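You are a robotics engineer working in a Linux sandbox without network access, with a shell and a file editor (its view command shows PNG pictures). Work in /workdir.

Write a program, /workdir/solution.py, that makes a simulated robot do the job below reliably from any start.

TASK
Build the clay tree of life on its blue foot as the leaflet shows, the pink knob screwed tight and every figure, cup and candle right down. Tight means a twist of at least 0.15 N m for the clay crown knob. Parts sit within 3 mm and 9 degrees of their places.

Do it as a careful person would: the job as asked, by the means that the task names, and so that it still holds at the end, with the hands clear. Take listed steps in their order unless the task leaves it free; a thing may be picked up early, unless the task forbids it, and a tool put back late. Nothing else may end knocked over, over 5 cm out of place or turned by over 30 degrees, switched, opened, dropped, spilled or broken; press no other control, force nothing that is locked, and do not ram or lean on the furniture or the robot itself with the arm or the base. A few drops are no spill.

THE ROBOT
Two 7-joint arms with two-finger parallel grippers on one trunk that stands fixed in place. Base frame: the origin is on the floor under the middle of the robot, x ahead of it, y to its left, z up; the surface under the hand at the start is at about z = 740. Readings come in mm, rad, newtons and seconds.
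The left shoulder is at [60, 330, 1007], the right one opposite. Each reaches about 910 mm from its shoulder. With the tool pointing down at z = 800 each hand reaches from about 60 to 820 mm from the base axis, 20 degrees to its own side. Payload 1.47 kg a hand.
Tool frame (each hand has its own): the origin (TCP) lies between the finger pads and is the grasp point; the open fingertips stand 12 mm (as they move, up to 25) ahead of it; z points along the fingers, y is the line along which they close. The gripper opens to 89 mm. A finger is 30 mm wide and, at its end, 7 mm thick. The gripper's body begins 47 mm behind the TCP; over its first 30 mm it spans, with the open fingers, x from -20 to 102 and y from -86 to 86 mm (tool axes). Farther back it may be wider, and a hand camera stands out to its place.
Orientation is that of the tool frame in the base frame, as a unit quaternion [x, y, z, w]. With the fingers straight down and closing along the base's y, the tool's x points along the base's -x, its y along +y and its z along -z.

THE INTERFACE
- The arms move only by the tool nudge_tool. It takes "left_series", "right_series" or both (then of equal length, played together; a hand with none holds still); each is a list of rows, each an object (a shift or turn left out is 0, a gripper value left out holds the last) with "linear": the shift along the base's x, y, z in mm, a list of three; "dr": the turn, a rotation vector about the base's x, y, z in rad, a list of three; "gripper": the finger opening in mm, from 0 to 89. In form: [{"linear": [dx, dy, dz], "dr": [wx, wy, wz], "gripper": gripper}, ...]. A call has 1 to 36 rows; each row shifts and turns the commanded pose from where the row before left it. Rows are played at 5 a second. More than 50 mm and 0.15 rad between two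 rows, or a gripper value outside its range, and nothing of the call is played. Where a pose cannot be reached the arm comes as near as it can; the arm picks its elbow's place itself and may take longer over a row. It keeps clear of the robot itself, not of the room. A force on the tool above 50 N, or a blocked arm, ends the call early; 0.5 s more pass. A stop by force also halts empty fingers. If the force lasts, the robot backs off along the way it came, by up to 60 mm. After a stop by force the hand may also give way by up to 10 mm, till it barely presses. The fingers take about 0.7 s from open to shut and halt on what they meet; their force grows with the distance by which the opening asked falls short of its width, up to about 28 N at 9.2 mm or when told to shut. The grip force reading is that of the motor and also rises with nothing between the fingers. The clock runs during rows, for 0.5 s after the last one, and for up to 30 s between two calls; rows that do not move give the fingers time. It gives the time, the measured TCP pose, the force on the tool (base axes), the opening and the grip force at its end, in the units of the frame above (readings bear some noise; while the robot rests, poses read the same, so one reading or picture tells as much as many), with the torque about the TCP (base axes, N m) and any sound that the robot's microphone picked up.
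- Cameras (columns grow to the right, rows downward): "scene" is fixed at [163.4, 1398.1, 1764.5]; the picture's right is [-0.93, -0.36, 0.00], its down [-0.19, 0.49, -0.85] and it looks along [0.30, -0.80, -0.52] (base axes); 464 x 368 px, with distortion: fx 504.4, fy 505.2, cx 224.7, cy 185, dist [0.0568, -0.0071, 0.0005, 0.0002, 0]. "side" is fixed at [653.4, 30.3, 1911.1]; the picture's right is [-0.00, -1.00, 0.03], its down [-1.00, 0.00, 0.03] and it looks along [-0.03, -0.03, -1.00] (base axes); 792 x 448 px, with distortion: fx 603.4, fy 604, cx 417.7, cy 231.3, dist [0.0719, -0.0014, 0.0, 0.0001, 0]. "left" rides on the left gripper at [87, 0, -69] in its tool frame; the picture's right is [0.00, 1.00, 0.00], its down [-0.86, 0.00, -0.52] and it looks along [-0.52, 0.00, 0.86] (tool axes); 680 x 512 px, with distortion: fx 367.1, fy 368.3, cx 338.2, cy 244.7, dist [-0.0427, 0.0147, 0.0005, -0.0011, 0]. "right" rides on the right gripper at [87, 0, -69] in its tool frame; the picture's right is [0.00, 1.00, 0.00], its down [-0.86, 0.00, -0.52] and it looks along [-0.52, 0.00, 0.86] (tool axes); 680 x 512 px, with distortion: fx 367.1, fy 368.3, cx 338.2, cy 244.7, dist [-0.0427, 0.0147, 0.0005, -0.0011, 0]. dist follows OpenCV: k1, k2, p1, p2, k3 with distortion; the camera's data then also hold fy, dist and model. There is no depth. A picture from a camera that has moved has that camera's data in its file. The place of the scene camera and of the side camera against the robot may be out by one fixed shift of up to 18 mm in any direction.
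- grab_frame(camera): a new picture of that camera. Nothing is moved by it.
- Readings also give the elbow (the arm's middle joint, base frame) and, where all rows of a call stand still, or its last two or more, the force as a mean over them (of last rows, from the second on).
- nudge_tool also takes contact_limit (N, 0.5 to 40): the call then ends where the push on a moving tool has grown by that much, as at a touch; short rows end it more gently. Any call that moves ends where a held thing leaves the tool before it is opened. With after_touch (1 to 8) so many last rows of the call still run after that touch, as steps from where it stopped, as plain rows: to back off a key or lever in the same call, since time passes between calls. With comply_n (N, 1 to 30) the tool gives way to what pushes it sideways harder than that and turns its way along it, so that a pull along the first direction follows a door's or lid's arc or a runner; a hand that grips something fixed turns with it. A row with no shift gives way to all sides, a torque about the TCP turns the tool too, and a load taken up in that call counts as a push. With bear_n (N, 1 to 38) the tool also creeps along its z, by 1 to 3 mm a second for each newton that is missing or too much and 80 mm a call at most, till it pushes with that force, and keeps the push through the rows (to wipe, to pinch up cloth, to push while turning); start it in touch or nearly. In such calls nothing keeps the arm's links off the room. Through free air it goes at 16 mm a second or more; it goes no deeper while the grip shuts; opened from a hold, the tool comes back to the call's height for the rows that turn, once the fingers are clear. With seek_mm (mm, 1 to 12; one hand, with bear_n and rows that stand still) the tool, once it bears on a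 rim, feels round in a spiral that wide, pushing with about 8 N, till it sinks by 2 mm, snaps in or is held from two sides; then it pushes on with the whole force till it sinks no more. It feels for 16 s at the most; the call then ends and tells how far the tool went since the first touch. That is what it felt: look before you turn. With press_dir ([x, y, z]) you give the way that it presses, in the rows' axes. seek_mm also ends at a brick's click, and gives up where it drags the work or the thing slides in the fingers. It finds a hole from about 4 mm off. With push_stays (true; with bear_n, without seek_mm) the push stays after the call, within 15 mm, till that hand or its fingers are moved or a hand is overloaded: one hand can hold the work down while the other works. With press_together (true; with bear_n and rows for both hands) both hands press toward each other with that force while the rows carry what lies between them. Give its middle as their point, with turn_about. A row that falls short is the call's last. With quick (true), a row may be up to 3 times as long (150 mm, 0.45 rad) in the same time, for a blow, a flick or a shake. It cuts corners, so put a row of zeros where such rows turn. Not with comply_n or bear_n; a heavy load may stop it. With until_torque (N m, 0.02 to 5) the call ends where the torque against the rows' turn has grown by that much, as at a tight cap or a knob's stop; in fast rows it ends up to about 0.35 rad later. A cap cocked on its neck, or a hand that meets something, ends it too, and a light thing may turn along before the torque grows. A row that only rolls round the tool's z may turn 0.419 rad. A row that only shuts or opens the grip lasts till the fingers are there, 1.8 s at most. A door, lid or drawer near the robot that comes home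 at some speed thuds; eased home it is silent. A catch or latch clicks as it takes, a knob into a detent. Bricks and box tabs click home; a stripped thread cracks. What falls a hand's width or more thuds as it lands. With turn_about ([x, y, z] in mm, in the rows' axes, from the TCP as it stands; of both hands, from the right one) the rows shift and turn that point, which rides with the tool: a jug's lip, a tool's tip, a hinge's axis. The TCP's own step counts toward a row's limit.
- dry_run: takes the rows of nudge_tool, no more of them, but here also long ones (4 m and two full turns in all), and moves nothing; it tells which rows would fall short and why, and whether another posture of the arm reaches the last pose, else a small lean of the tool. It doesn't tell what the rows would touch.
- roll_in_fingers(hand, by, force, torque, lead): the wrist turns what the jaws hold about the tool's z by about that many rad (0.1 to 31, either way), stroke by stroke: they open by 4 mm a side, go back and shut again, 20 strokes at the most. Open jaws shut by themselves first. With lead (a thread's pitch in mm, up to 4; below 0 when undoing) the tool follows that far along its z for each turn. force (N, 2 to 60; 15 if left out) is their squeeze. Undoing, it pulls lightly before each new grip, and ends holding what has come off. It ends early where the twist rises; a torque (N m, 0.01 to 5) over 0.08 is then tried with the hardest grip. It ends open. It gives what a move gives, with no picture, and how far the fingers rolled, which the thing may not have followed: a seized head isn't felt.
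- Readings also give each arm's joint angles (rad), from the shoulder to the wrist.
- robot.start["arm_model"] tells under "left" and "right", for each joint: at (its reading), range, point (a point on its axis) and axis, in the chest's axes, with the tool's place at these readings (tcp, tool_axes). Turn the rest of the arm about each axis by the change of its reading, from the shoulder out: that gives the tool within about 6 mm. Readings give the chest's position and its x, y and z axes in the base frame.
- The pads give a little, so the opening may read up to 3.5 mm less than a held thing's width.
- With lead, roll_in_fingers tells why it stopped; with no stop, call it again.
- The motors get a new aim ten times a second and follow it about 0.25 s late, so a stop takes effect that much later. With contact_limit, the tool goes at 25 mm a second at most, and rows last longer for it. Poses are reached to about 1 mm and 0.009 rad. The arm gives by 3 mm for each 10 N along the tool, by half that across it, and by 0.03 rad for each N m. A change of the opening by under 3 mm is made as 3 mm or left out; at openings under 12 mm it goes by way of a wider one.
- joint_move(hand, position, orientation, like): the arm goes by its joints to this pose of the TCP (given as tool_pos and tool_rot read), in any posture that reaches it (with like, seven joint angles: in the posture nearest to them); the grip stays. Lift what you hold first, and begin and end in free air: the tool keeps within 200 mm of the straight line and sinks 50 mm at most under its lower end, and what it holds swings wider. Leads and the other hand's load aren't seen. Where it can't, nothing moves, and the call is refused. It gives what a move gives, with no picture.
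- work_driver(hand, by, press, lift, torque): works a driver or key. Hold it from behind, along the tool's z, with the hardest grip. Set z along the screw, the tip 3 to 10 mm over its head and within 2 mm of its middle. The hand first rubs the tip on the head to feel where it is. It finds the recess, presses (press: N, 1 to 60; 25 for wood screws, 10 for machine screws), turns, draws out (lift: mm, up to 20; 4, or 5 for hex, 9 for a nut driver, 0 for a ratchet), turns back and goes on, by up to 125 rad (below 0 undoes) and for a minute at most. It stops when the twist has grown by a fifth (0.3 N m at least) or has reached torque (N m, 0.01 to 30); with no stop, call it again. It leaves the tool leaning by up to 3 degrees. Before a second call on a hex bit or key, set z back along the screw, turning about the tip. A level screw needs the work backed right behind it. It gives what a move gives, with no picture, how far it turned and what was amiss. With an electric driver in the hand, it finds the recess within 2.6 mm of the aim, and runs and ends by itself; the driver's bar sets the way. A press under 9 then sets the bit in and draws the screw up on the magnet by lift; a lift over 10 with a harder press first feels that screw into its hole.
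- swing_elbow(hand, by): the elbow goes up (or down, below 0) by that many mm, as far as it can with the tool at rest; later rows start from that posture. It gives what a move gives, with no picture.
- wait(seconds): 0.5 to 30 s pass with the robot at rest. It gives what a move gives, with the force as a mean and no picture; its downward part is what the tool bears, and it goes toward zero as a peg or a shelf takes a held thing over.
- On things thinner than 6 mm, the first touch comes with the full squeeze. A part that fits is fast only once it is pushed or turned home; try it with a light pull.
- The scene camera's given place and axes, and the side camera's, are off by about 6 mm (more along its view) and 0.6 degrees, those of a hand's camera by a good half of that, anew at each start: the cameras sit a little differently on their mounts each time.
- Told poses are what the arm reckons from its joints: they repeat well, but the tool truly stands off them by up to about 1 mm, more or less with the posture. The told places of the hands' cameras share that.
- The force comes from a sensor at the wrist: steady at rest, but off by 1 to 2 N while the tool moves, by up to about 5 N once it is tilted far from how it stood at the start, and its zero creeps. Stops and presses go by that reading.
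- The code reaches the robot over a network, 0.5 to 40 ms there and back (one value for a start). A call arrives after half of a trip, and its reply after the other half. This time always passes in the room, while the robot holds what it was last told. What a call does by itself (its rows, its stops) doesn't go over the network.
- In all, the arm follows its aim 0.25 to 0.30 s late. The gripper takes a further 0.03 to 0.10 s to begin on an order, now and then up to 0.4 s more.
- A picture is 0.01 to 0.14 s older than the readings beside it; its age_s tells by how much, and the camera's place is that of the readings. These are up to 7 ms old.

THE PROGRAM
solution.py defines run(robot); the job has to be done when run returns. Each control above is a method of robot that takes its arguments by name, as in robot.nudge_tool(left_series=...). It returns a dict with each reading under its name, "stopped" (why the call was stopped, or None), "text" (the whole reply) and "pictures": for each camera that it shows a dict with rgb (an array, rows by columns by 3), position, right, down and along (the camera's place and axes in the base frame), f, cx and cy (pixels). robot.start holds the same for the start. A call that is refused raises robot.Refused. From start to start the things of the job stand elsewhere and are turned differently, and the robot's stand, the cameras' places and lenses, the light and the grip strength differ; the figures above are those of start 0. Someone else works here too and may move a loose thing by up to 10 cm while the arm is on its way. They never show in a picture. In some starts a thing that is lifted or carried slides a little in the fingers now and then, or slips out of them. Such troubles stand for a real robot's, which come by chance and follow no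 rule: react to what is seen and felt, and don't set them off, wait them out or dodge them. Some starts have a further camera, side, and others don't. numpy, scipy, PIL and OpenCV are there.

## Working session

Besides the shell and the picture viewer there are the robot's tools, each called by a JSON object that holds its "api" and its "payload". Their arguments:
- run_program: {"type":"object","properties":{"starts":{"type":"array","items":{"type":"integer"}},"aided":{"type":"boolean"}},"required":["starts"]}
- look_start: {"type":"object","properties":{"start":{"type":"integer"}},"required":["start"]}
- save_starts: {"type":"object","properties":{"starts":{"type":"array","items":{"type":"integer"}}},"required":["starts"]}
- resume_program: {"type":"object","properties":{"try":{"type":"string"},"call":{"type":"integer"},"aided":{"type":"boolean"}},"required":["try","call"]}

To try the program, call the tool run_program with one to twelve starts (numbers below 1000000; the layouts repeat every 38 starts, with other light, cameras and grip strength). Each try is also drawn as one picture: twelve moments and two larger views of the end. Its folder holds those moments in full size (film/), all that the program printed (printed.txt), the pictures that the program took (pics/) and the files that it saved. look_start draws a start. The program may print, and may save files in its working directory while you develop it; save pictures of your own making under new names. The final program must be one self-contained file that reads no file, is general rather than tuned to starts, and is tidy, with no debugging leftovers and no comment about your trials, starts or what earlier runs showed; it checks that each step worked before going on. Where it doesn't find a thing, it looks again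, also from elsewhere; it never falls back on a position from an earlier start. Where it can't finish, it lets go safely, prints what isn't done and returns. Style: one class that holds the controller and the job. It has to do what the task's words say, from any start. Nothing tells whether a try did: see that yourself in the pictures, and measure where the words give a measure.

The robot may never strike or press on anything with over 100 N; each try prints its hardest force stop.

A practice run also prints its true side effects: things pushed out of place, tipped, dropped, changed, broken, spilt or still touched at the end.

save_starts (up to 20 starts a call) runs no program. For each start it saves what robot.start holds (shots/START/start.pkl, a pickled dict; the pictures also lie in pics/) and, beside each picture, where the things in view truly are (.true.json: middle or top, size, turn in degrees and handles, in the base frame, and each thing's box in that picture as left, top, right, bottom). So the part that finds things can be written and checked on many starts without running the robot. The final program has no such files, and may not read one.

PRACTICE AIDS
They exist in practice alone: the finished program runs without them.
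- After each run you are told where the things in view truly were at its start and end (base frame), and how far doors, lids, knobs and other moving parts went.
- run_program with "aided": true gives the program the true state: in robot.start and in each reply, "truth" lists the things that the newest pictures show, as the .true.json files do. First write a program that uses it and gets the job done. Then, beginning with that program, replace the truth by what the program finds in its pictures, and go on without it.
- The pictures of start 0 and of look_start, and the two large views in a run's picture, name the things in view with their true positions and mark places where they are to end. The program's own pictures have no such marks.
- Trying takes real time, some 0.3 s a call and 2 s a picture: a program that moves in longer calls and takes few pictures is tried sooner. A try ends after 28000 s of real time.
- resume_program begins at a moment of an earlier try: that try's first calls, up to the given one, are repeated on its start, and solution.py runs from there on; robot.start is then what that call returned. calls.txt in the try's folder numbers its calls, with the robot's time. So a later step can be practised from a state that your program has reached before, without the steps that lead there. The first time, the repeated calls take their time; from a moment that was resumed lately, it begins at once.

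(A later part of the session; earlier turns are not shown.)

```bash
cd /workdir && cat src/h_job.py
```

```text
# ---------------------------------------------------------------- the robot at work

class Trouble(Exception):
    """A step that did not work and may be tried again."""


def other(hand):
    return HANDS[1 - HANDS.index(hand)]


def among(thing, things):
    return any(thing is each for each in things)


class TreeBuilder:
    """Drives both arms and builds the tree."""

    def __init__(self, robot):
        self.robot = robot
        self.now = robot.start
        self.arms = {hand: arm_model(robot.start, hand) for hand in HANDS}
        self.aims = {hand: Record(pose=self.tool(hand), count=1) for hand in HANDS}
        self.mounts = {hand: np.eye(4) for hand in HANDS}
        self.gains = {}
        self.table = Record(height=740.0, corners=None, backdrop=None)
        self.things = []
        self.tree = {}
        self.held = {}

    # -- readings

    def call(self, name, **arguments):
        try:
            self.now = getattr(self.robot, name)(**arguments)
        except self.robot.Refused as refusal:
            raise Trouble(f"{name} was refused: {refusal}") from refusal
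        return self.now["stopped"]

    def tool(self, hand):
        return pose(self.now[f"{hand}_tool_pos"], Rotation.from_quat(self.now[f"{hand}_tool_rot"]).as_matrix())

    def angles(self, hand):
        return np.array(self.now[f"{hand}_joint angles"])

    def width(self, hand):
        return float(np.clip(self.now[f"{hand}_width"], 0, 89))

    def force(self, hand):
        return np.array(self.now[f"{hand}_wrist_force"])

    def side(self, hand):
        return np.sign(self.arms[hand].shoulder[1])

    # -- moving

    def rows(self, hand, poses):
        return [{"linear": (b[:3, 3] - a[:3, 3]).tolist(), "dr": rotation_between(a, b).tolist()}
                for a, b in zip([self.aims[hand].pose, *poses], poses)]

    def play(self, hand, poses, **options):
        """Moves the hand through the poses, one row each, and keeps track of the commanded pose."""
        aim, rows = self.aims[hand], self.rows(hand, poses)
        for first in range(0, len(rows), 36):
            if self.call("nudge_tool", **{f"{hand}_series": rows[first:first + 36]}, **options):
                break
        if self.now["stopped"] or "bear_n" in options or length(poses[-1], self.tool(hand)) > 12:
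            self.reset_aim(hand)
        else:
            aim.count = min(aim.count + 1, 6)
            aim.pose = blend(poses[-1], self.tool(hand), 1 / aim.count * (np.linalg.norm(self.force(hand)) < 2))
        return self.now["stopped"]

    def reset_aim(self, hand):
        self.aims[hand] = Record(pose=self.tool(hand), count=1)

    def glide(self, hand, goal, stride=45.0, **options):
        if self.play(hand, eased([self.aims[hand].pose, goal], stride), **options):
            raise Trouble(f"the {hand} hand was stopped: {self.now['stopped']}")

    def jaws(self, hand, opening):
        if abs(opening - self.width(hand)) > 1.5:
            self.call("nudge_tool", **{f"{hand}_series": [{"gripper": float(opening)}]})

    def obstacles(self, hand=None, without=(), coming=()):
        """All things at rest, the parts coming into these seats, and for a hand also the other arm."""
        left_out = [*without, *(hold.thing for hold in self.held.values())]
        points = [apply(thing.pose, thing.kind.skin) for thing in self.things if not among(thing, left_out)]
        points += [self.table.backdrop, *(apply(self.seat_pose(key), SEATS[key].kind.skin) for key in coming)]
        if hand:
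            far = other(hand)
            limb = limb_points(self.arms[far], self.angles(far))[:, None] + 52 * spread_directions(24)
            points += [apply(self.tool(far), gripper_skin(round(self.width(far)))), limb.reshape(-1, 3)]
            if far in self.held:
                points.append(apply(self.tool(far) @ self.held[far].part, self.held[far].thing.kind.skin))
        return cloud(points, self.table.height)

    def room(self, hand, tool, obstacles, enough):
        """The gap round the hand and its load at this pose."""
        gap = clearance(gripper(round(self.width(hand))), tool, obstacles, enough)
        if hand in self.held:
            hold = self.held[hand]
            gap = min(gap, clearance(envelope(hold.thing.kind.name), tool @ hold.part, obstacles, enough))
        return gap

    def routes(self, hand, goal):
        """Ways to the goal that keep clear of everything, the lowest first, each as its straight stretches."""
        arm, obstacles, ends = self.arms[hand], self.obstacles(hand), (self.aims[hand].pose, goal)
        final = posture(arm, goal)
        if final is None:
            return
        margins = [self.room(hand, end, obstacles, 22) - 2 for end in ends]

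        def free(tool):
            needed = (margin + 0.2 * length(tool, end) for margin, end in zip(margins, ends))
            return self.room(hand, tool, obstacles, 22) >= min(20, *needed)

        top = max(end[2, 3] for end in ends)
        for rise, pull in [(None, 0), *itertools.product((0, 35, 70, 110, 160, 220, 290), (0, 110))]:
            above = [end if rise is None else
                     shift(*pull * unit((arm.shoulder - end[:3, 3])[:2]), top + rise - end[2, 3]) @ end for end in ends]
            stretches = [between(ends[0], above[0]), swung(arm, self.angles(hand), final, *above), between(above[1], goal)]
            tools = sum(stretches, [])
            if all(map(free, tools)) and self.follows(hand, tools, obstacles):
                yield [stretch for stretch in stretches if len(stretch) > 1]

    def follows(self, hand, tools, obstacles):
        arm, angles = self.arms[hand], self.angles(hand)
        for tool in tools:
            angles = solve(arm, tool, angles)
            if angles is None or limb_clearance(arm, angles, obstacles) < 10:
                return False
        return True

    def in_reach(self, hand, tools):
        tools = tools[::-1][::len(tools) // 36 + 1][::-1]
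        return "short" not in self.robot.dry_run(**{f"{hand}_series": self.rows(hand, tools)})["text"]

    def travel(self, hand, goal, may_unwind=True):
        for stretches in itertools.islice(self.routes(hand, goal), 4):
            if not stretches or self.in_reach(hand, [tool for stretch in stretches for tool in stretch[1:]]):
                break
        else:
            if not may_unwind:
                raise Trouble(f"no free way for the {hand} hand")
            self.unwind(hand)
            return self.travel(hand, goal, False)
        tools = [tool for stretch in stretches for tool in eased(stretch, 47)]
        if tools and (self.play(hand, tools) or length(self.tool(hand), goal) > 12):
            raise Trouble(f"the {hand} hand fell short: {self.now['stopped']}")

    def parking(self, hand):
        return shift(330, 520 * self.side(hand), self.table.height + 300) @ DOWN

    def park(self, hand):
        if length(self.tool(hand), self.parking(hand)) > 10:
            self.travel(hand, self.parking(hand))
        if self.twisted(hand):
            self.unwind(hand)

    def twisted(self, hand):
        plain = posture(self.arms[hand], self.tool(hand))
        return plain is None or np.abs(plain - self.angles(hand))[:3].max() > 0.8

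    def unwind(self, hand):
        """Rises into free air and goes by the joints to the parking place, in the arm's plain posture."""
        arm, start, goal = self.arms[hand], self.aims[hand].pose, self.parking(hand)
        rise = max(self.table.height + 340 - start[2, 3], 0) * (length(start, goal) > 10)
        self.glide(hand, shift(z=min(rise, 90)) @ start, 20)
        self.glide(hand, shift(*0.4 * rise * unit((arm.shoulder - start[:3, 3])[:2]), rise) @ start)
        self.call("joint_move", hand=hand, position=goal[:3, 3].tolist(), like=posture(arm, goal).tolist(),
                  orientation=Rotation.from_matrix(goal[:3, :3]).as_quat().tolist())
        self.reset_aim(hand)

    # -- looking

    def look(self, hand):
        picture = self.robot.grab_frame(camera=hand)["pictures"][hand]
        if hand not in self.gains:
            self.gains[hand] = wood_gain(np.float32(picture["rgb"]))
        bodies = finger_bodies(self.tool(hand), self.width(hand))
        return make_view(picture, camera_pose(picture) @ self.mounts[hand], self.gains[hand], bodies)

    def look_at(self, hand, points, span, earlier=(), blockers=()):
        """A view of the points from a free place, and from a side that the earlier views don't have."""
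        arm, obstacles, middle = self.arms[hand], self.obstacles(hand), np.mean(points, 0)
        tools = np.array([eye_pose(middle, azimuth, tilt, span * far) for azimuth in range(0, 360, 20)
                          for tilt in (-20, 0, 20, 40, 60, 80) for far in (1, 1.35)])
        lenses = tools[:, :3, :3] @ LENS + tools[:, :3, 3]
        spans = np.linalg.norm(lenses - middle, axis=1)
        costs = 0.5 * strain(arm, tools) + 2 * spans / span + [length(tool, self.tool(hand)) / 700 for tool in tools]
        for view in earlier:
            costs += 5 * np.maximum((lenses - middle) @ unit(view.pose[:3, 3] - middle) / spans, 0.3) ** 2
        for index in np.argsort(costs)[:np.isfinite(costs).sum()]:
            angles = posture(arm, tools[index])
            if (angles is not None and abs(angles[6]) < 2.7 and in_sight(lenses[index], points, blockers)
                    and clearance(gripper(89), tools[index], obstacles, 25) > 24
                    and limb_clearance(arm, angles, obstacles) > 30):
                self.travel(hand, tools[index])
                self.jaws(hand, 89)
                return [self.look(hand)]
        return []

    def remount(self, hand, views, things, reaches):
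        change, rise = calibrate(views, things, reaches)
        self.mounts[hand] = self.mounts[hand] @ change
        for view in views:
            view.pose = view.pose @ change
            view.hidden = silhouette(view, view.fingers, 3)
        return rise

    def scan(self, hand):
        """Views of this hand's half of the table, with its camera's colours and mount set right."""
        views, back = [], turn(Z, 180) @ DOWN
        self.glide(other(hand), shift(380, -480 * self.side(hand), 1060) @ back)
        for x, y in ((340, 480), (590, 480), (590, 270), (590, 60), (340, 60), (340, 270)):
            self.glide(hand, shift(x, y * self.side(hand), 1050) @ back)
            views.append(self.look(hand))
        self.jaws(hand, 35)
        views.append(self.look(hand))
        self.jaws(hand, 89)
        gain = np.median([wood_gain(view.rgb) for view in views], 0)
        self.gains[hand] = self.gains[hand] * gain
        for view in views:
            develop(view, view.rgb * gain)
        self.remount(hand, views[-2:], [], (22, 14, 8, 4, 3, 2, 2))
        for view in views[:-2]:
            view.pose = view.pose @ self.mounts[hand]
            view.hidden = silhouette(view, view.fingers, 3)
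        return views

    def survey(self):
        """Looks over the table with both hands and finds all things."""
        views = {hand: self.scan(hand) for hand in HANDS}
        every = views["left"] + views["right"]
        self.table.corners = table_outline(every, self.table.height)
        self.table.backdrop = backdrop(self.table)
        marks = detect(every, self.table, {"foot": 1, "rack": 2, "wide bough": 1, "narrow bough": 1})
        self.table.height += np.mean([self.remount(hand, views[hand], marks, (4, 3, 2, 2)) for hand in HANDS])
        self.things = detect(every, self.table, self.missing())
        for hand in HANDS:
            self.park(hand)

    def missing(self):
        counts = {name: sort.count - sum(thing.kind is sort for thing in self.things) for name, sort in KINDS.items()}
        return {name: count for name, count in counts.items() if count > 0}

    def loose(self, sort=None):
        busy = [*self.tree.values(), *(hold.thing for hold in self.held.values())]
        return [thing for thing in self.things if sort in (None, thing.kind) and not among(thing, busy)]

    def forget(self, thing):
        self.things = [each for each in self.things if each is not thing]

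    def bodies(self, without=(), near=None):
        """The solids of the things at rest, or only of those near a point."""
        left_out = [*without, *(hold.thing for hold in self.held.values())]
        return bodies_of(thing for thing in self.things if not among(thing, left_out) and
                         (near is None or np.linalg.norm(centre_of(thing) - near) < thing.kind.size + 150))

    def ready(self, hand):
        """Gets the other arm out of the way, and this one out of a twisted posture."""
        self.park(other(hand))
        if self.twisted(hand):
            self.park(hand)

    def search(self, near):
        """Looks for what is missing: first round this point, then all over the table."""
        low, high = self.table.corners.min(0), self.table.corners.max(0)
        grid = np.array(list(itertools.product(low[0] + np.array([130, 380]), np.linspace(low[1] + 160, high[1] - 160, 5))))
        stops = [(near[:2], 300)] + [(spot, 340) for spot in grid[np.argsort(np.linalg.norm(grid - near[:2], axis=1))]]
        for spot, span in stops:
            hand, point = HANDS[int(spot[1] < 0)], [np.r_[spot, self.table.height]]
            self.ready(hand)
            views = self.look_at(hand, point, span)
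            views += self.look_at(hand, point, span, views)
            self.things += detect(views, self.table, self.missing(), self.things) if views else []
            if not self.missing():
                return

    def examine(self, hand, thing):
        """Measures a loose part from close by, and checks that its neighbours are still where they were."""
        self.ready(hand)
        middle, span = centre_of(thing), 170 + 0.8 * thing.kind.size
        blockers = self.bodies([thing])
        views = self.look_at(hand, [middle + 5 * Z], span, blockers=blockers)
        views += self.look_at(hand, [middle + 5 * Z], span, views, blockers)
        if not views:
            raise Trouble(f"no view of the {thing.kind.name}")
        for each in self.loose():
            if each is not thing and np.linalg.norm(centre_of(each) - middle) < 130 + each.kind.size \
                    and absent(each, views, self.bodies([each], centre_of(each))):
                self.forget(each)
        found = remeasure(thing, views, self.table, [each for each in self.things if each is not thing])
        if found:
            thing.pose = found.pose
        else:
            self.forget(thing)
        if self.missing():
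            self.things += detect(views, self.table, self.missing(), self.things)
        if not found:
            raise Trouble(f"the {thing.kind.name} is no longer where it was")
        return views

    # -- planning

    def seat_pose(self, key):
        carrier = SEATS[key].carrier
        return (self.tree[carrier].pose if carrier in self.tree else self.seat_pose(carrier)) @ SEATS[key].place

    def seat_site(self, key, thing, obstacles):
        """A figure that lies on its side may first be stood in its socket facing any way."""
        any_way = thing.kind.name in ("bird", "sun") and thing.pose[2, 2] < 0.9
        return site_of(thing.kind, [self.seat_pose(key)], SEATS[key].entry + 12, obstacles, any_way, key == "knob")

    def choosers(self, site, options):
        hands = sorted(HANDS, key=lambda hand: -distance(self.tool(hand), self.parking(hand)))
        return {hand: chooser(self.arms[hand], site, options) for hand in hands}

    def free_spots(self, obstacles):
        """A few bare places on the table, handy for both arms and away from where the boughs go."""
        foot = self.tree["foot"].pose
        taken = cKDTree(np.concatenate([obstacles.points, apply(foot, np.outer(np.arange(-170, 171, 20), X))])[:, :2])
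        grid = level_grid(self.table.corners.min(0) + 70, self.table.corners.max(0) - 70)[::4, ::4].reshape(-1, 2)
        merit = np.minimum(taken.query(grid)[0], 75) - 0.12 * np.linalg.norm(grid - (470, foot[1, 3] / 2), axis=1)
        found = []
        for spot in grid[np.argsort(-merit)]:
            if len(found) < 3 and all(np.linalg.norm(spot - each) > 90 for each in found):
                found.append(spot)
        return found

    def plan(self, thing, key, limit=12.0, detours=True):
        """The best move of a part toward its seat: straight there, or to a place from where it is easier."""
        sort, earlier = thing.kind, list(SEATS)[:list(SEATS).index(key)]
        now = self.obstacles(without=[thing])
        then = self.obstacles(without=[thing], coming=[each for each in earlier if each not in self.tree])
        usual = grips(sort.name)
        target = self.choosers(self.seat_site(key, thing, then), usual)
        best = cheapest(self.choosers(site_of(sort, [thing.pose], 30, then), usual), target, limit)
        if clearance(envelope(sort.name), thing.pose, then, 6) < min(6, clearance(envelope(sort.name), thing.pose, now, 6)):
            best = None
        if not detours or best and best.cost < 6:
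            return best
        start, extra = site_of(sort, [thing.pose], 30, now), makeshift_grips(sort, thing.pose)
        sources = self.choosers(start, usual), self.choosers(only_first(start), extra)
        limit = best.cost - 1.5 if best else 2 * limit
        for rest in (rest for spot in self.free_spots(then) for rest in rests(thing, spot, self.table.height)):
            site = site_of(sort, [rest], 30, then)
            middle = self.choosers(site, usual)
            second = cheapest(middle, target, limit)
            for source, stop in zip(sources, (middle, self.choosers(site, extra))) if second else ():
                first = cheapest(source, stop, 2 * (limit - second.cost))
                if first:
                    best, limit = Record(**{**vars(first), "rest": rest}), second.cost + first.cost / 2 - 0.3
        return best

    def choose(self, key):
        """The loose part that is easiest to bring to this seat, and the hand for it."""
        if not self.loose(SEATS[key].kind):
            raise Trouble(f"no {SEATS[key].kind.name} is to be seen")
        for detours in (False, True):
            best = None
            for thing in self.loose(SEATS[key].kind):
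                plan = self.plan(thing, key, best[1].cost - 0.3 if best and not detours else 12.0, detours)
                best = (thing, plan) if plan else best
                if best and detours:
                    break
            if best:
                return best[0], best[1].hand
        thing = self.loose(SEATS[key].kind)[0]
        return thing, HANDS[int(thing.pose[1, 3] < 0)]

    # -- taking and setting down

    def pick(self, hand, thing, use, views):
        """Takes the part as planned, once a last look has shown it unmoved, and lifts it."""
        self.jaws(hand, use.opening)
        way = way_in(use.tool)
        self.travel(hand, pose(HOVER * way) @ use.tool)
        if shifted(thing, self.look(hand), self.bodies([thing], centre_of(thing))):
            raise Trouble(f"the {thing.kind.name} has moved")
        self.glide(hand, pose(8 * way) @ use.tool, 5, contact_limit=6)
        self.glide(hand, use.tool, 2.5, contact_limit=6)
        self.jaws(hand, 0)
        if not -7 < self.width(hand) - use.grip.width < 3:
            self.jaws(hand, use.opening)
            raise Trouble(f"the fingers did not close on the {thing.kind.name}")
        part = inverse(self.tool(hand)) @ use.place
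        part[1, 3] = inverse(use.grip.tool)[1, 3]
        self.held[hand] = Record(thing=thing, part=part, width=self.width(hand), grip=use.grip)
        self.glide(hand, shift(z=30) @ use.tool, 8)

    def check_hold(self, hand):
        if abs(self.width(hand) - self.held[hand].width) > 6:
            raise Trouble(f"the {self.held[hand].thing.kind.name} has slipped")

    def measure_hold(self, hand, views):
        """Finds where the part sits in the fingers; tells whether that is clear and as expected."""
        self.check_hold(hand)
        hold, tool = self.held[hand], self.tool(hand)
        found = fit_held(hold.thing.kind, tool @ hold.part, views)
        before, hold.part = hold.part, inverse(tool) @ found.pose
        change = np.linalg.norm(apply(hold.part, (0, 0, -found.kind.stem)) - apply(before, (0, 0, -found.kind.stem)))
        return found.edges > 0.45 and change < 2.5

    def aim_held(self, hand, site):
        """The best use of the present hold at the site."""
        hold = self.held[hand]
        grip = Record(**{**vars(hold.grip), "tool": inverse(hold.part)})
        use = chooser(self.arms[hand], site, [grip]).best(0)
        if not use:
            raise Trouble(f"the {site.kind.name} can't be set down as it is held")
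        return use

    def relocate(self, key, place):
        """Moves a part of the tree, and all that it carries."""
        change = place @ inverse(self.tree[key].pose)
        self.tree[key].pose = place
        for rider in [name for name in self.tree if name != "foot" and SEATS[name].carrier == key]:
            self.relocate(rider, change @ self.tree[rider].pose)

    def track(self, key, views, blockers=()):
        """Measures a part of the tree anew, after the parts that carry it."""
        if key != "foot":
            self.track(SEATS[key].carrier, views, blockers)
        thing = self.tree[key]
        others = [*blockers, *self.bodies([thing], centre_of(thing))]
        freedom = (3, 3, 0.1, 0.02, 0.02, 1.5) if key == "foot" else (0.6, 0.6, 0.15, 0.3, 0.3, 1.5)
        found = fit(thing.kind, thing.pose, views, freedom, others, (9, 6, 4, 3, 2))
        if key == "foot" and found.area > 1500 and found.edges < 0.3:
            raise Trouble("the foot is no longer where it was")
        self.relocate(key, found.pose)
        return found

    def load_bodies(self, hand):
        hold = self.held[hand]
        return [(hold.thing.kind.solids, self.tool(hand) @ hold.part)]

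    def witness(self, hand, own):
        """A view of the held part through the other hand's camera."""
        hold, tool = self.held[hand], self.tool(hand)
        body = [(gripper(round(self.width(hand))).solids, tool)]
        points = apply(tool @ hold.part, [(0, 0, -hold.thing.kind.stem), (0, 0, 3)])
        views = self.look_at(other(hand), points, 190, [own], body + self.bodies())
        for view in views:
            view.fingers = view.fingers + body
        return views

    def line_up(self, hand, key, careful):
        """Brings the held part just over its seat; returns its use there."""
        entry, thing, views = SEATS[key].entry, self.held[hand].thing, []
        for height in (45, 8):
            use = self.aim_held(hand, self.seat_site(key, thing, self.obstacles()))
            self.travel(hand, shift(z=entry + height) @ use.tool)
            seen = [self.look(hand)]
            sure = self.measure_hold(hand, seen)
            if height < 45 and (careful or not sure):
                seen += self.witness(hand, seen[0])
                self.measure_hold(hand, seen)
            careful |= not sure
            for view in seen:
                view.fingers = view.fingers + self.load_bodies(hand)
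            views += seen
            self.track(SEATS[key].carrier, views)
        self.park(other(hand))
        site = self.seat_site(key, thing, self.obstacles())
        site.penalties = np.array([0 if length(place, use.place) < 40 else np.inf for place in site.places])
        return self.aim_held(hand, site)

    def lower(self, hand, goal, entry, lowest):
        """Lowers the held part step by step, giving way sideways, till it bears; returns its height over the goal."""
        height, offset = entry + 3, np.zeros(2)
        self.glide(hand, shift(z=height) @ goal, 6)
        free = self.force(hand)
        while height > lowest:
            height -= 2 if height > entry - 22 else np.clip(height - 4, 2, 12)
            self.glide(hand, shift(*offset, height) @ goal, 6)
            push = self.force(hand) - free
            if push[2] > 2.5 and (push[2] > 7 or height < 2 or np.linalg.norm(push[:2]) < 0.25 * push[2]):
                break
            if np.linalg.norm(push[:2]) > 0.7:
                offset = np.clip(offset + np.clip(push[:2] / 2.5, -1, 1), -5, 5)
        return self.tool(hand)[2, 3] - goal[2, 3]

    def release(self, hand, use):
        hold = self.held.pop(hand)
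        hold.thing.pose = self.tool(hand) @ hold.part
        self.jaws(hand, use.opening)
        self.glide(hand, pose(HOVER * way_in(use.tool)) @ self.aims[hand].pose, 10)
        return hold.thing

    def lay_aside(self, hand, places):
        """Lays the held part on the table in one of these poses."""
        site = site_of(self.held[hand].thing.kind, places, 30, self.obstacles())
        self.travel(hand, shift(z=35) @ self.aim_held(hand, site).tool)
        self.measure_hold(hand, [self.look(hand)])
        use = self.aim_held(hand, site)
        self.travel(hand, shift(z=12) @ use.tool)
        self.lower(hand, use.tool, 2, -min(use.gap, 3))
        self.release(hand, use)

    def insert(self, hand, key):
        """Sets the held part into its seat and lets go."""
        entry = SEATS[key].entry
        for attempt, nudge in enumerate([(0, 0), (0, 0), (2, 0), (-2, 0), (0, 2), (0, -2)]):
            use = self.line_up(hand, key, attempt > 0 or SEATS[key].kind.name == "bird")
            if key == "knob":
                self.screw(hand, use)
                break
            left = self.lower(hand, shift(*nudge) @ use.tool, entry, -7)
            if left < 3:
                break
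            self.glide(hand, shift(z=entry + 10 - left) @ self.aims[hand].pose, 8)
        else:
            raise Trouble(f"the {key} does not go in")
        thing = self.release(hand, use)
        thing.pose = use.place
        if difference(thing.kind, use.place, self.seat_pose(key)) < 5:
            thing.pose = self.seat_pose(key)
            self.tree[key] = thing

    def screw(self, hand, use):
        raise NotImplementedError

    # -- the job

    def seated(self, key, views):
        """Whether the views show the part in its seat, right down and facing the right way."""
        thing = self.tree[key]
        self.track(SEATS[key].carrier, views)
        found = fit(thing.kind, thing.pose, views, (0.5, 0.5, 3, 1, 1, 6), self.bodies([thing], centre_of(thing)), (9, 6, 4, 3, 2))
        self.relocate(key, found.pose)
        return found

    def install(self, key):
        thing, hand = self.choose(key)
        views = self.examine(hand, thing)
        plan = self.plan(thing, key)
        if not plan:
            raise Trouble(f"the {thing.kind.name} can't be gripped where it lies")
        self.ready(plan.hand)
        self.pick(plan.hand, thing, plan.pick, views)
        if plan.rest is None:
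            self.insert(plan.hand, key)
            if key in self.tree:
                self.seated(key, [self.look(plan.hand)])
        else:
            self.lay_aside(plan.hand, [plan.rest])

    def plant(self):
        """Takes the foot as the root of the tree, with its x along the row of boughs."""
        foot = self.loose(KINDS["foot"])[0]
        yaw = heading(foot.pose[:3, 0])
        foot.pose = foot.pose @ turn(Z, 90 + wrap(yaw, 90) - yaw)
        self.tree["foot"] = foot
```

```bash
cd /workdir && cat src/a_base.py src/b_solids.py src/c_shapes.py src/g_grips.py
```

```text
import functools
import itertools
from types import SimpleNamespace as Record

import cv2
import numpy as np
from scipy.spatial import ConvexHull, cKDTree
from scipy.spatial.distance import cdist
from scipy.spatial.transform import Rotation

HANDS = ("left", "right")
X, Y, Z = np.eye(3)


# ---------------------------------------------------------------- poses (4 x 4, mm)

def pose(position=(0, 0, 0), axes=None):
    matrix = np.eye(4)
    matrix[:3, 3] = position
    if axes is not None:
        matrix[:3, :3] = axes
    return matrix


def shift(x=0.0, y=0.0, z=0.0):
    return pose((x, y, z))


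def spin(vector):
    return cv2.Rodrigues(np.asarray(vector, float))[0]


def turn(axis, degrees):
    return pose(axes=spin(np.radians(degrees) * unit(axis)))


def unit(vector):
    return np.asarray(vector, float) / (np.linalg.norm(vector) + 1e-12)


def inverse(matrix):
    return pose(-matrix[:3, :3].T @ matrix[:3, 3], matrix[:3, :3].T)


def apply(matrix, points):
    return np.asarray(points) @ matrix[:3, :3].T + matrix[:3, 3]


def moved(matrix, step, centre):
    """The pose shifted by step[:3] and turned by step[3:] about centre."""
    axes = spin(step[3:])
    return pose(centre + step[:3] - axes @ centre, axes) @ matrix


def rotation_between(start, end):
    return Rotation.from_matrix(end[:3, :3] @ start[:3, :3].T).as_rotvec()


def distance(a, b):
    return float(np.linalg.norm(a[:3, 3] - b[:3, 3]))


def angle(a, b):
    """Degrees between two directions."""
    return float(np.degrees(np.arccos(np.clip(unit(a) @ unit(b), -1, 1))))


def heading(vector):
    return float(np.degrees(np.arctan2(vector[1], vector[0])))


def wrap(degrees, period=360):
    return (degrees + period / 2) % period - period / 2


def aligning(source, target):
    """The smallest rotation that takes one direction into another."""
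    return turn(np.cross(source, target) + 1e-9 * X, angle(source, target))


def blend(start, end, share):
    return pose(start[:3, 3] + share * (end[:3, 3] - start[:3, 3]),
                spin(share * rotation_between(start, end)) @ start[:3, :3])


# ---------------------------------------------------------------- convex solids

def solid(colour, points, at=None):
    """The convex hull of the points, with its face planes."""
    points = np.asarray(points, float)
    if at is not None:
        points = apply(at, points)
    hull = ConvexHull(points)
    planes = hull.equations[np.unique(hull.equations.round(3), axis=0, return_index=True)[1]]
    points = points[hull.vertices]
    centre = (points.min(0) + points.max(0)) / 2
    return Record(colour=COLOURS.index(colour), points=points, normals=planes[:, :3],
                  offsets=planes[:, 3], centre=centre,
                  radius=np.linalg.norm(points - centre, axis=1).max())


def lathe(profile, sides=24):
    """Points of a turned shape with this (radius, height) profile."""
    around = (np.arange(sides) + 0.5) * 2 * np.pi / sides
    grow = 1.5 / (0.5 + np.cos(np.pi / sides))
    return [(grow * r * np.cos(a), grow * r * np.sin(a), z) for r, z in profile for a in around]


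def egg(radii, rings=7, sides=14):
    rise = np.linspace(-1.4, 1.4, rings)
    return np.array(lathe(zip(np.cos(rise), np.sin(rise)), sides)) * radii * 1.015


def slab(outline, near, far):
    """Points of an (x, z) outline drawn out along y."""
    return [(x, y, z) for x, z in outline for y in (near, far)]


def box(xs, ys, zs):
    return list(itertools.product(xs, ys, zs))


def cast(solids, origin, directions):
    """For rays from one origin: how far they get, and the index of the solid hit (or -1)."""
    depth = np.full(len(directions), np.inf)
    index = np.full(len(directions), -1)
    for number, piece in enumerate(solids):
        offset = piece.centre - origin
        near = np.flatnonzero(offset @ offset - (directions @ offset) ** 2 < piece.radius ** 2)
        if not len(near):
            continue
        slope = directions[near] @ piece.normals.T
        reach = -(piece.normals @ origin + piece.offsets) / np.where(slope == 0, 1e-12, slope)
        enter = np.where(slope < 0, reach, -np.inf).max(1)
        leave = np.where(slope >= 0, reach, np.inf).min(1)
        hit = (enter < leave) & (enter > 0) & (enter < depth[near])
        depth[near[hit]] = enter[hit]
        index[near[hit]] = number
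    return depth, index



# ---------------------------------------------------------------- the parts
# A part's z points up as it sits in the tree; its origin is on the face that it sits on.

PEG = 13.0
RACK_TOP = 22.0
CANDLE_HOLE = 16.0


def barrel(colour, end, belly, height):
    shoulder = end + 0.75 * (belly - end)
    return solid(colour, lathe([(end, 0), (shoulder, height / 4), (belly, height / 2),
                                (shoulder, height * 3 / 4), (end, height)]))


def peg():
    return solid("dark", lathe([(2.2, -PEG), (3.4, 2 - PEG), (3.4, 0)], 16))


def socket(bottom, top, at):
    return solid("yellow", lathe([(8.85, bottom), (8.85, top)]), at)


def foot_shape():
    return [solid("blue", lathe([(74.85, 0), (74.85, 14.8), (70, 19.7)], 48)),
            solid("green", lathe([(33.7, 19.7), (21, 27)], 32)),
            solid("green", lathe([(21, 27), (20, 35.8)], 32)),
            solid("dark", box((-4.95, 4.95), (-4.95, 4.95), (35.8, 143.6))
                  + box((-3.1, 3.1), (-3.1, 3.1), (148.8,))),
            solid("dark", lathe([(2.9, 148.8), (2.9, 160.4), (1.7, 161.9)], 12)),
            *(socket(19.7, 35, shift(x, y)) for x in (-39, 39) for y in (-39, 39))]


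def bough_shape(span, top, leafy):
    solids = [barrel("green", 19.2, 22.3, 23.9)]
    for side in (turn(Z, 0), turn(Z, 180)):
        elbow = np.vstack([egg(8.75) + (span - 4.8, 0, 12), egg(8.75) + (span, 0, 17.5)])
        solids += [solid("green", lathe([(8.75, 18), (8.75, span - 4.8)]), side @ shift(z=12) @ turn(Y, 90)),
                   solid("green", elbow, side),
                   solid("green", lathe([(8.65, 17.5), (8.65, top - 17.3)]), side @ shift(span)),
                   socket(top - 17.3, top, side @ shift(span))]
        if leafy:
            leaf = slab([(0, -2), (5.6, 3), (8, 10.8), (0, 25.7), (-8, 10.8), (-5.6, 3)], -2.3, 2.3)
            solids += [socket(20, 37.1, side @ shift(95)),
                       solid("green", leaf, side @ shift(44.6, 0, 20.8) @ turn(Y, -8.4)),
                       solid("green", leaf, side @ shift(61.2, 0, 20.8) @ turn(Y, 26.5))]
    return solids


def marigold_shape():
    petal = [point for r, z in ((16.2, 9), (17.3, 17.9), (12.7, 21.1))
             for point in ((0, 0, z), (r, 0, z), (0.836 * r, 0.224 * r, z), (0.836 * r, -0.224 * r, z))]
    return [peg(), solid("orange", lathe([(7.1, 0), (8, 6.6)], 16)),
            solid("orange", lathe([(9.7, 6.6), (13.9, 9)], 12)),
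            solid("orange", lathe([(6.8, 21), (4.8, 23.7), (1, 24.9)], 12)),
            *(solid("orange", petal, turn(Z, 30 * k)) for k in range(12))]


def bird_shape():
    wing = [(6.3, 16.7), (-0.1, 20.9), (-8.6, 17.2), (-0.4, 12.6)]
    return [peg(), solid("yellow", lathe([(7.45, 0), (5.2, 7.65)], 16)),
            solid("teal", egg((9.4, 10, 14)), shift(0, 0, 16.7) @ turn(Y, 74.3) @ turn(Z, 90)),
            solid("teal", egg(6.55), shift(8.8, 0, 29.2)),
            solid("orange", lathe([(1.95, 15.1), (0.3, 20.6)], 8), shift(z=29.2) @ turn(Y, 90)),
            solid("pink", slab([(-9.4, 22.9), (-14.2, 33.5), (-19.6, 27.5), (-12.6, 18.3)], -3.1, 3.1)),
            solid("yellow", slab(wing, 9.4, 10.5)), solid("yellow", slab(wing, -9.4, -10.5))]


def sun_shape():
    middle = shift(z=33)
    return [peg(), solid("yellow", lathe([(9, 0), (6.2, 14)], 16)),
            solid("yellow", lathe([(9, -5.5), (18, -4), (18, 4), (9, 5.5)]), middle @ turn(X, 90)),
            *(solid("orange", slab([(-6, 17.5), (6, 17.5), (0, 28.4)], -3.05, 3.05), middle @ turn(Y, 30 * k))
              for k in range(-5, 6))]


def cup_shape():
    return [peg(), solid("blue", lathe([(8, 0), (17.8, 4.7), (17.8, 7.8)])),
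            solid("white", lathe([(12.45, 7.8), (12.35, 22.9)]))]


def candle_shape(colour, length):
    return [solid(colour, lathe([(6.85, 0), (6.85, length - 5.5), (2.6, length)]))]


def leaflet_shape():
    return [solid("white", box((0, 2), (-210, 210), (0, 300)), shift(z=5) @ turn(Y, 30)),
            solid("white", box((2, 150), (-210, 210), (0, 4)))]


def finger_reach(width):
    """How far the fingertips stand ahead of the TCP at this opening."""
    return np.sqrt(55 ** 2 - (width / 2 - 9) ** 2) - 30.04


def rounded(half, back, front, radius, near, far):
    arc = np.linspace(0, np.pi / 2, 4)
    return slab([(side * (half - radius + radius * np.cos(a)), z + way * radius * (np.sin(a) - 1))
                 for side in (-1, 1) for z, way in ((back, -1), (front, 1)) for a in arc], near, far)


FINGER = [solid("dark", rounded(15, -38.3, -1.5, 3.1, 0, 2)),
          solid("dark", rounded(16, -41.3, 0, 3.9, 2, 6.85)),
          solid("dark", rounded(8.1, -50, -9.4, 3.8, 6.85, 13.7)),
          solid("dark", lathe([(6, -13.5), (6, 13.5)], 12), shift(0, 10.8, -46) @ turn(Y, 90))]
KNUCKLE = [solid("dark", box((-15, 15), (3, 22), (-42,)) + box((-15, 15), (-2, 45), (-75,)))]


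def finger_places(tool, width):
    return [tool @ turn(Z, side) @ shift(0, width / 2, finger_reach(width)) for side in (0, 180)]


def finger_bodies(tool, width):
    return [(FINGER + KNUCKLE, place) for place in finger_places(tool, width)]


def skin(solids, spacing):
    """Points spread over the outside of the solids."""
    points = []
    for piece in solids:
        for a, b, c in piece.points[ConvexHull(piece.points).simplices]:
            count = int(np.linalg.norm([b - a, c - b, a - c], axis=1).max() / spacing * 1.5) + 1
            u, v = np.triu_indices(count + 1)
            points.append(a + np.outer(u / count, b - a) + np.outer(1 - v / count, c - a))
    points = np.concatenate(points)
    points = points[np.unique(np.round(points / spacing), axis=0, return_index=True)[1]]
    for piece in solids:
        points = points[(points @ piece.normals.T + piece.offsets).max(1) > -0.5]
    return points


def kind(name, solids, count, key, centre, period=0, tilts=(), stem=0.0):
    """key: the colours that give it away, near centre; period: degrees after which it looks alike;
    tilts: about how it may lie; stem: how deep it stands in a hole."""
    corners = np.concatenate([piece.points for piece in solids])
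    size = np.linalg.norm(corners - centre, axis=1).max()
    return Record(name=name, solids=solids, count=count, key=[COLOURS.index(c) for c in key],
                  centre=np.array(centre, float), period=period, tilts=tilts, loose=bool(tilts), stem=stem,
                  corners=corners, size=size, looks={},
                  skin=skin(solids, 2.5 if size < 60 else 4 if size < 200 else 12))


KINDS = {each.name: each for each in (
    kind("foot", foot_shape(), 1, ["blue"], (0, 0, 20), 90),
    kind("rack", [solid("rack", box((-110, 110), (-70, 70), (0, RACK_TOP)))], 2, ["rack"], (0, 0, 22), 180),
    kind("leaflet", leaflet_shape(), 1, ["white"], (40, 0, 70), 360),
    kind("wide bough", bough_shape(145, 49.1, True), 1, ["green"], (0, 0, 22), 180),
    kind("narrow bough", bough_shape(57, 47.3, False), 1, ["green"], (0, 0, 22), 180),
    kind("short bead", [barrel("red", 18.3, 20.6, 21.8)], 1, ["red"], (0, 0, 11), 0, (0, 90)),
    kind("tall bead", [barrel("purple", 18.2, 20.7, 43.7)], 1, ["purple"], (0, 0, 22), 0, (0, 90)),
    kind("knob", [barrel("pink", 15.7, 17.6, 17.9), solid("pink", lathe([(10.8, 17.9), (10.8, 33.3)]))],
         1, ["pink"], (0, 0, 14), 0, (0, 90, 108, 180)),
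    kind("marigold", marigold_shape(), 4, ["orange"], (0, 0, 14), 30, (0, 61, 84, 120, 162, 180), PEG),
    kind("bird", bird_shape(), 2, ["teal"], (2, 0, 19), 360, (0, 60, 82, 105, 135, 165), PEG),
    kind("sun", sun_shape(), 1, ["yellow"], (0, 0, 31), 180, (0, 65, 93, 180), PEG),
    kind("cup", cup_shape(), 4, ["blue", "white"], (0, 0, 11), 0, (0, 49, 80, 109, 180), PEG),
    kind("long candle", candle_shape("yellow", 75), 2, ["yellow"], (0, 0, 40), 0, (0, 90), CANDLE_HOLE),
    kind("short candle", candle_shape("red", 55), 2, ["red"], (0, 0, 30), 0, (0, 90), CANDLE_HOLE))}


# ---------------------------------------------------------------- grips

def pinch(a, b, doubt, degrees=None):
    """Two points for the pads, how much less this grip is to be trusted, and the heading that it closes along."""
    way = unit(np.subtract(b, a)) if degrees is None else turn(Z, degrees)[:3, 0]
    return Record(points=np.array([a, b], float), doubt=doubt, way=way, width=round(np.subtract(b, a) @ way))


def across(height, width, doubt, x=0.0, degrees=0):
    return pinch(*apply(turn(Z, degrees), [(x, -width / 2, height), (x, width / 2, height)]), doubt)


PINCHES = {
    "marigold": [across(14, 33.4, 0, degrees=15), across(14, 34.6, 0.2), across(10, 32, 0.8, degrees=15)],
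    "cup": [across(16.5, 24.8, 0), across(6.2, 35.6, 1.5)],
    "bird": [across(16.7, 21, 0),
             *(pinch((-19.6, 3.1 * side, 27.5), (20.6, 0, 29.2), 1.8, -14 * side) for side in (-1, 1))],
    "sun": [across(33, 11, 0), *(pinch((-28.4, y, 33), (28.4, y, 33), 0.5) for y in (-2.5, 2.5))],
    "long candle": [across(58, 13.7, 0), across(45, 13.7, 0.3)],
    "short candle": [across(39, 13.7, 0), across(30, 13.7, 0.3)],
    "short bead": [across(11, 41.2, 0)],
    "tall bead": [across(22, 41.4, 0)],
    "knob": [across(26, 21.6, 0), across(9, 35.2, 0.3)],
    "wide bough": [across(12, 17.5, 0, 45), across(12, 17.5, 1, 62), across(12, 44.6, 0.5)],
    "narrow bough": [across(12, 44.6, 0), across(12, 17.6, 0.3, 42)],
}
# The directions, in a part's own axes, that may point up when it is laid aside.
RESTS = {"marigold": [(0.845, 0.226, 0.485), (0.961, 0.257, 0.105), (0.94, 0.25, -0.22)],
         "cup": [(0.755, 0, 0.656), (0.946, 0, -0.326)],
         "bird": [(0.22, 0.96, 0.17), (0.22, -0.96, 0.17)], "sun": [(0, 1, -0.06), (0, -1, -0.06)]}
# Where on the pad the part is touched: how far from the fingertip, and how far from the pad's middle line.
OVERLAPS = [(4.5, 0), (7, 0), (10, 0), (15, 0), (15, -8), (15, 8),
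            *((margin + 1.5, side * (15 - margin)) for margin in range(3, 12) for side in (-1, 1))]
HOVER = 45


def site_of(sort, places, rise, obstacles, any_way=False, axial=False):
    """Where a part is taken or set down: the poses with their turns about its own axis, and the room round them.

    Turns that change the part's look count only with any_way, and at a penalty."""
    turns = [degrees for degrees in range(0, 360, 15) if any_way or degrees % (sort.period or 15) == 0]
    return Record(kind=sort, rise=rise, obstacles=obstacles, axial=axial,
                  nearby=cropped(obstacles, places[0][:3, 3], 290),
                  places=np.array([place @ turn(Z, degrees) for place in places for degrees in turns]),
                  penalties=np.tile([2.5 * (degrees % (sort.period or 15) > 0) for degrees in turns], len(places)))


def only_first(site):
    return Record(**{**vars(site), "places": site.places[:1], "penalties": site.penalties[:1]})


@functools.cache
def grips(name):
    """The ways to hold a part: each with the tool's pose in the part's frame, the width and a cost."""
    sort, found = KINDS[name], []
    body = cloud([sort.skin])
    for each in PINCHES[name]:
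        middle, x = each.points.mean(0), unit(np.cross(each.way, Z))
        line = pose(middle, np.column_stack([x, each.way, np.cross(x, each.way)]))
        flips = (0, 180) if sort.period == 360 or abs(middle[0]) > 0.1 else (0,)
        for flip, tilt, (depth, aside) in itertools.product(flips, range(-150, 151, 10), OVERLAPS):
            tip = line @ turn(Z, flip) @ turn(Y, -tilt) @ DOWN @ shift(-aside, 0, depth)
            tool, touch = tip @ shift(z=-finger_reach(each.width)), apply(inverse(tip), each.points)
            hold = min(-touch[:, 2].max() - 1.5, 15 - np.abs(touch[:, 0]).max(), 8)
            if hold > 2.4 and clearance(gripper(each.width + 3), tool, body, 2) > 1.1:
                found.append(Record(tool=tool, width=each.width, axial=tilt == aside == 0,
                                    cost=each.doubt + (8 - hold) ** 2 / 14 + (abs(aside) + abs(depth - 10)) / 40))
    return found


def squeeze(points, reach):
    """Where flat pads meet these points, given from the fingertips: the two spots, and how steep the part is there."""
    inside = [points[(np.abs(points[:, 0]) < 15 + more) & (points[:, 2] < more - 1)] for more in (0, 3)]
    if len(inside[0]) < 8 or inside[0][:, 2].min() < -reach:
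        return None
    spots_, slope = [], 0
    for side in (-1, 1):
        most, beyond = ((side * each[:, 1]).max() for each in inside)
        spots_.append(inside[0][side * inside[0][:, 1] > most - 0.5].mean(0))
        slope = max(slope, (beyond - most) / 3)
    return np.array(spots_), slope


def makeshift_grips(sort, place):
    """Further ways to hold a part just as it lies, found from its shape."""
    body, found = cloud([sort.skin]), []
    points, middle = apply(place, sort.skin), apply(place, sort.centre)
    for azimuth, tilt in itertools.product(range(0, 360, 12), (-30, -15, 0, 15, 30, 50)):
        frame = turn(Z, azimuth) @ turn(Y, -tilt) @ DOWN
        corner = 16 * abs(frame[2, 0]) + max(points[:, 2].min() + 1.5, points[:, 2].max() - 24)
        for aside in np.arange(-sort.size - 10, sort.size + 10, 4):
            tip = shift(*middle[:2], corner) @ turn(Z, azimuth) @ shift(aside) @ turn(Y, -tilt) @ DOWN
            touch = squeeze(apply(inverse(tip), points), 60)
            if touch is None:
                continue
            (a, b), slope = touch
            width, askew = round(b[1] - a[1]), angle(b - a, Y)
            tool = inverse(place) @ tip @ shift(0, (a[1] + b[1]) / 2, -finger_reach(min(width, 89)))
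            lever = abs(apply(inverse(tip), middle)[0] - (a[0] + b[0]) / 2)
            if 5 < width < 75 and askew < 25 and slope < 0.35 and clearance(gripper(width + 3), tool, body, 2) > 1:
                found.append(Record(tool=tool, width=width, axial=False,
                                    cost=2 + askew / 10 + 4 * slope + lever / 20 + np.abs([a[0], b[0]]).max() / 15))
    return found


def tightness(gap):
    return (10 - np.minimum(gap, 10)) ** 2 / 35


def strain(arm, tools):
    """A quick cost of tool poses by their lean and reach; infinite for those that are out of the question."""
    lean = np.degrees(np.arccos(np.clip(-tools[..., 2, 2], -1, 1)))
    wrist = tools[..., :3, 3] - 247 * tools[..., :3, 2] - arm.shoulder
    reach = np.linalg.norm(wrist, axis=-1)
    outward = wrist[..., :2] / np.linalg.norm(wrist[..., :2], axis=-1, keepdims=True)
    inward = -((tools[..., :2, 0] * np.abs(tools[..., 2, 2:3]) + tools[..., :2, 2] * tools[..., 2, 0:1]) * outward).sum(-1)
    cost = (lean / 50) ** 2 + (np.maximum(reach - 640, 0) / 50) ** 2 + np.maximum(inward - 0.6, 0) * 3 \
        + np.maximum(-(tools[..., :2, 2] * outward).sum(-1), 0) * 2
    return np.where((lean < 88) & (reach < 712), cost, np.inf)


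def way_in(tool):
    """The direction from which open fingers come to this pose: from above, in the plane of the pads."""
    return unit(Z - tool[:3, 1] * tool[2, 1])


def sweep(shape, tool, way, span, obstacles):
    """The least gap of a shape that is shifted from this pose along a line."""
    gap = 10
    for step in (0, 6, *np.linspace(14, span, int(span / 12))):
        gap = min(gap, clearance(shape, pose(step * way) @ tool, obstacles, 10))
        if gap < 1:
            break
    return gap


def access(arm, site, grip, column):
    """How the grip can be used on the part at one of the site's places, or None."""
    tool = site.places[column] @ grip.tool
    gap = sweep(gripper(grip.width), tool, Z, site.rise, site.nearby)
    if gap < 1:
        return None
    way, body = way_in(tool), apply(inverse(grip.tool), site.kind.skin)
    sizes = (grip.width, max(grip.width, round(2 * np.abs(body[:, 1]).max())))
    uses = [(0, 0)]
    for opening in {min(89, size + slack) for size in sizes for slack in (7, 12)}:
        room = min(gap, sweep(gripper(opening), tool, way, HOVER, site.nearby))
        if room > uses[-1][0]:
            own = min(gaps(gripper(opening), body - step * way @ tool[:3, :3]).min() for step in range(0, HOVER, 7))
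            uses = sorted(uses + [(min(room, own + 4) if own > 1.2 else 0, -opening)])
    gap, opening = uses[-1]
    if gap < 1:
        return None
    for stop in (tool, shift(z=max(site.rise, HOVER)) @ tool):
        angles = posture(arm, stop)
        if angles is None or abs(angles[6]) > 2.75 or limb_clearance(arm, angles, site.obstacles) < 12:
            return None
    return Record(cost=tightness(gap) + strain(arm, tool) + site.penalties[column], opening=-opening, gap=gap,
                  place=site.places[column], tool=tool, grip=grip)


def chooser(arm, site, options):
    """For each grip a lower bound of its cost at the site, and a function for its best use there."""
    if not options:
        return Record(bounds=np.zeros(0), doubts=np.zeros(0))
    tools = site.places[None] @ np.array([grip.tool for grip in options])[:, None]
    bounds = strain(arm, tools) + site.penalties
    widths = np.array([grip.width for grip in options])
    for width in set(widths):
        rows = tools[widths == width]
        lowest = (rows[..., 2, :3] @ gripper(width).outermost.T).min(-1) + rows[..., 2, 3] - site.obstacles.floor
        bounds[widths == width] += np.where(lowest < 1, np.inf, tightness(lowest))
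    if site.axial:
        bounds[[not grip.axial for grip in options]] = np.inf

    @functools.cache
    def best(row):
        found = None
        for column in np.argsort(bounds[row]):
            if not bounds[row, column] < (found.cost - 0.2 if found else np.inf):
                break
            use = access(arm, site, options[row], column)
            if use and (not found or use.cost < found.cost):
                found = use
        return found

    return Record(bounds=bounds.min(1), best=best, doubts=np.array([grip.cost for grip in options]))


def transfer(source, target, limit):
    """The cheapest grip, under the limit, that both choosers can use."""
    found = None
    own = source.doubts
    bounds = own + source.bounds + target.bounds
    for row in np.argsort(bounds):
        if not bounds[row] < limit:
            break
        pick = source.best(row)
        place = pick and own[row] + pick.cost + target.bounds[row] < limit and target.best(row)
        if place and own[row] + pick.cost + place.cost < limit:
            found = Record(pick=pick, place=place, cost=own[row] + pick.cost + place.cost)
            limit = found.cost - 0.3
    return found


def cheapest(sources, targets, limit):
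    """The cheapest transfer under the limit; a later hand has to be clearly better than the first."""
    best = None
    for hand in sources:
        found = transfer(sources[hand], targets[hand], best.cost - 0.8 if best else limit)
        if found:
            best = Record(**vars(found), hand=hand, rest=None)
    return best


def rests(thing, spot, height):
    """The poses in which a part may be laid aside at this spot."""
    sort = thing.kind
    attitudes_ = [turn(Z, yaw) @ aligning(up, Z) for up in RESTS.get(sort.name, [Z])
                  for yaw in range(0, 360 if sort.name in RESTS else sort.period or 1, 30)]
    return [resting(sort, attitude, np.r_[spot, 0], Z, height + 2 * (sort.name == "bird")) for attitude in attitudes_]


# ---------------------------------------------------------------- the leaflet

def seat(name, carrier, place, entry=PEG):
    """Where a part sits on the part that carries it, and how far it slides down to get there."""
    return Record(kind=KINDS[name], carrier=carrier, place=place, entry=entry)


def on_rod(name, height):
    return seat(name, "foot", shift(z=height), 162 - height)


ENDS = {"left": turn(Z, 0), "right": turn(Z, 180)}
SEATS = {
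    **{f"{row} {end} marigold": seat("marigold", "foot", shift(x, y, 35.3))
       for row, y in (("far", -39), ("near", 39)) for end, x in (("left", 39), ("right", -39))},
    "short bead": on_rod("short bead", 36),
    "wide bough": on_rod("wide bough", 58),
    **{f"{end} bird": seat("bird", "wide bough", way @ shift(95, 0, 37.1) @ turn(Z, 180)) for end, way in ENDS.items()},
    "tall bead": on_rod("tall bead", 82),
    "narrow bough": on_rod("narrow bough", 126),
    "knob": on_rod("knob", 150),
    **{f"lower {end} cup": seat("cup", "wide bough", way @ shift(145, 0, 49.1)) for end, way in ENDS.items()},
    **{f"upper {end} cup": seat("cup", "narrow bough", way @ shift(57, 0, 47.3)) for end, way in ENDS.items()},
    "sun": seat("sun", "foot", shift(z=183.3)),
    **{f"{tier} {end} candle": seat(f"{size} candle", f"{tier} {end} cup", shift(z=8), 15)
       for tier, size in (("upper", "short"), ("lower", "long")) for end in ENDS},
}
```

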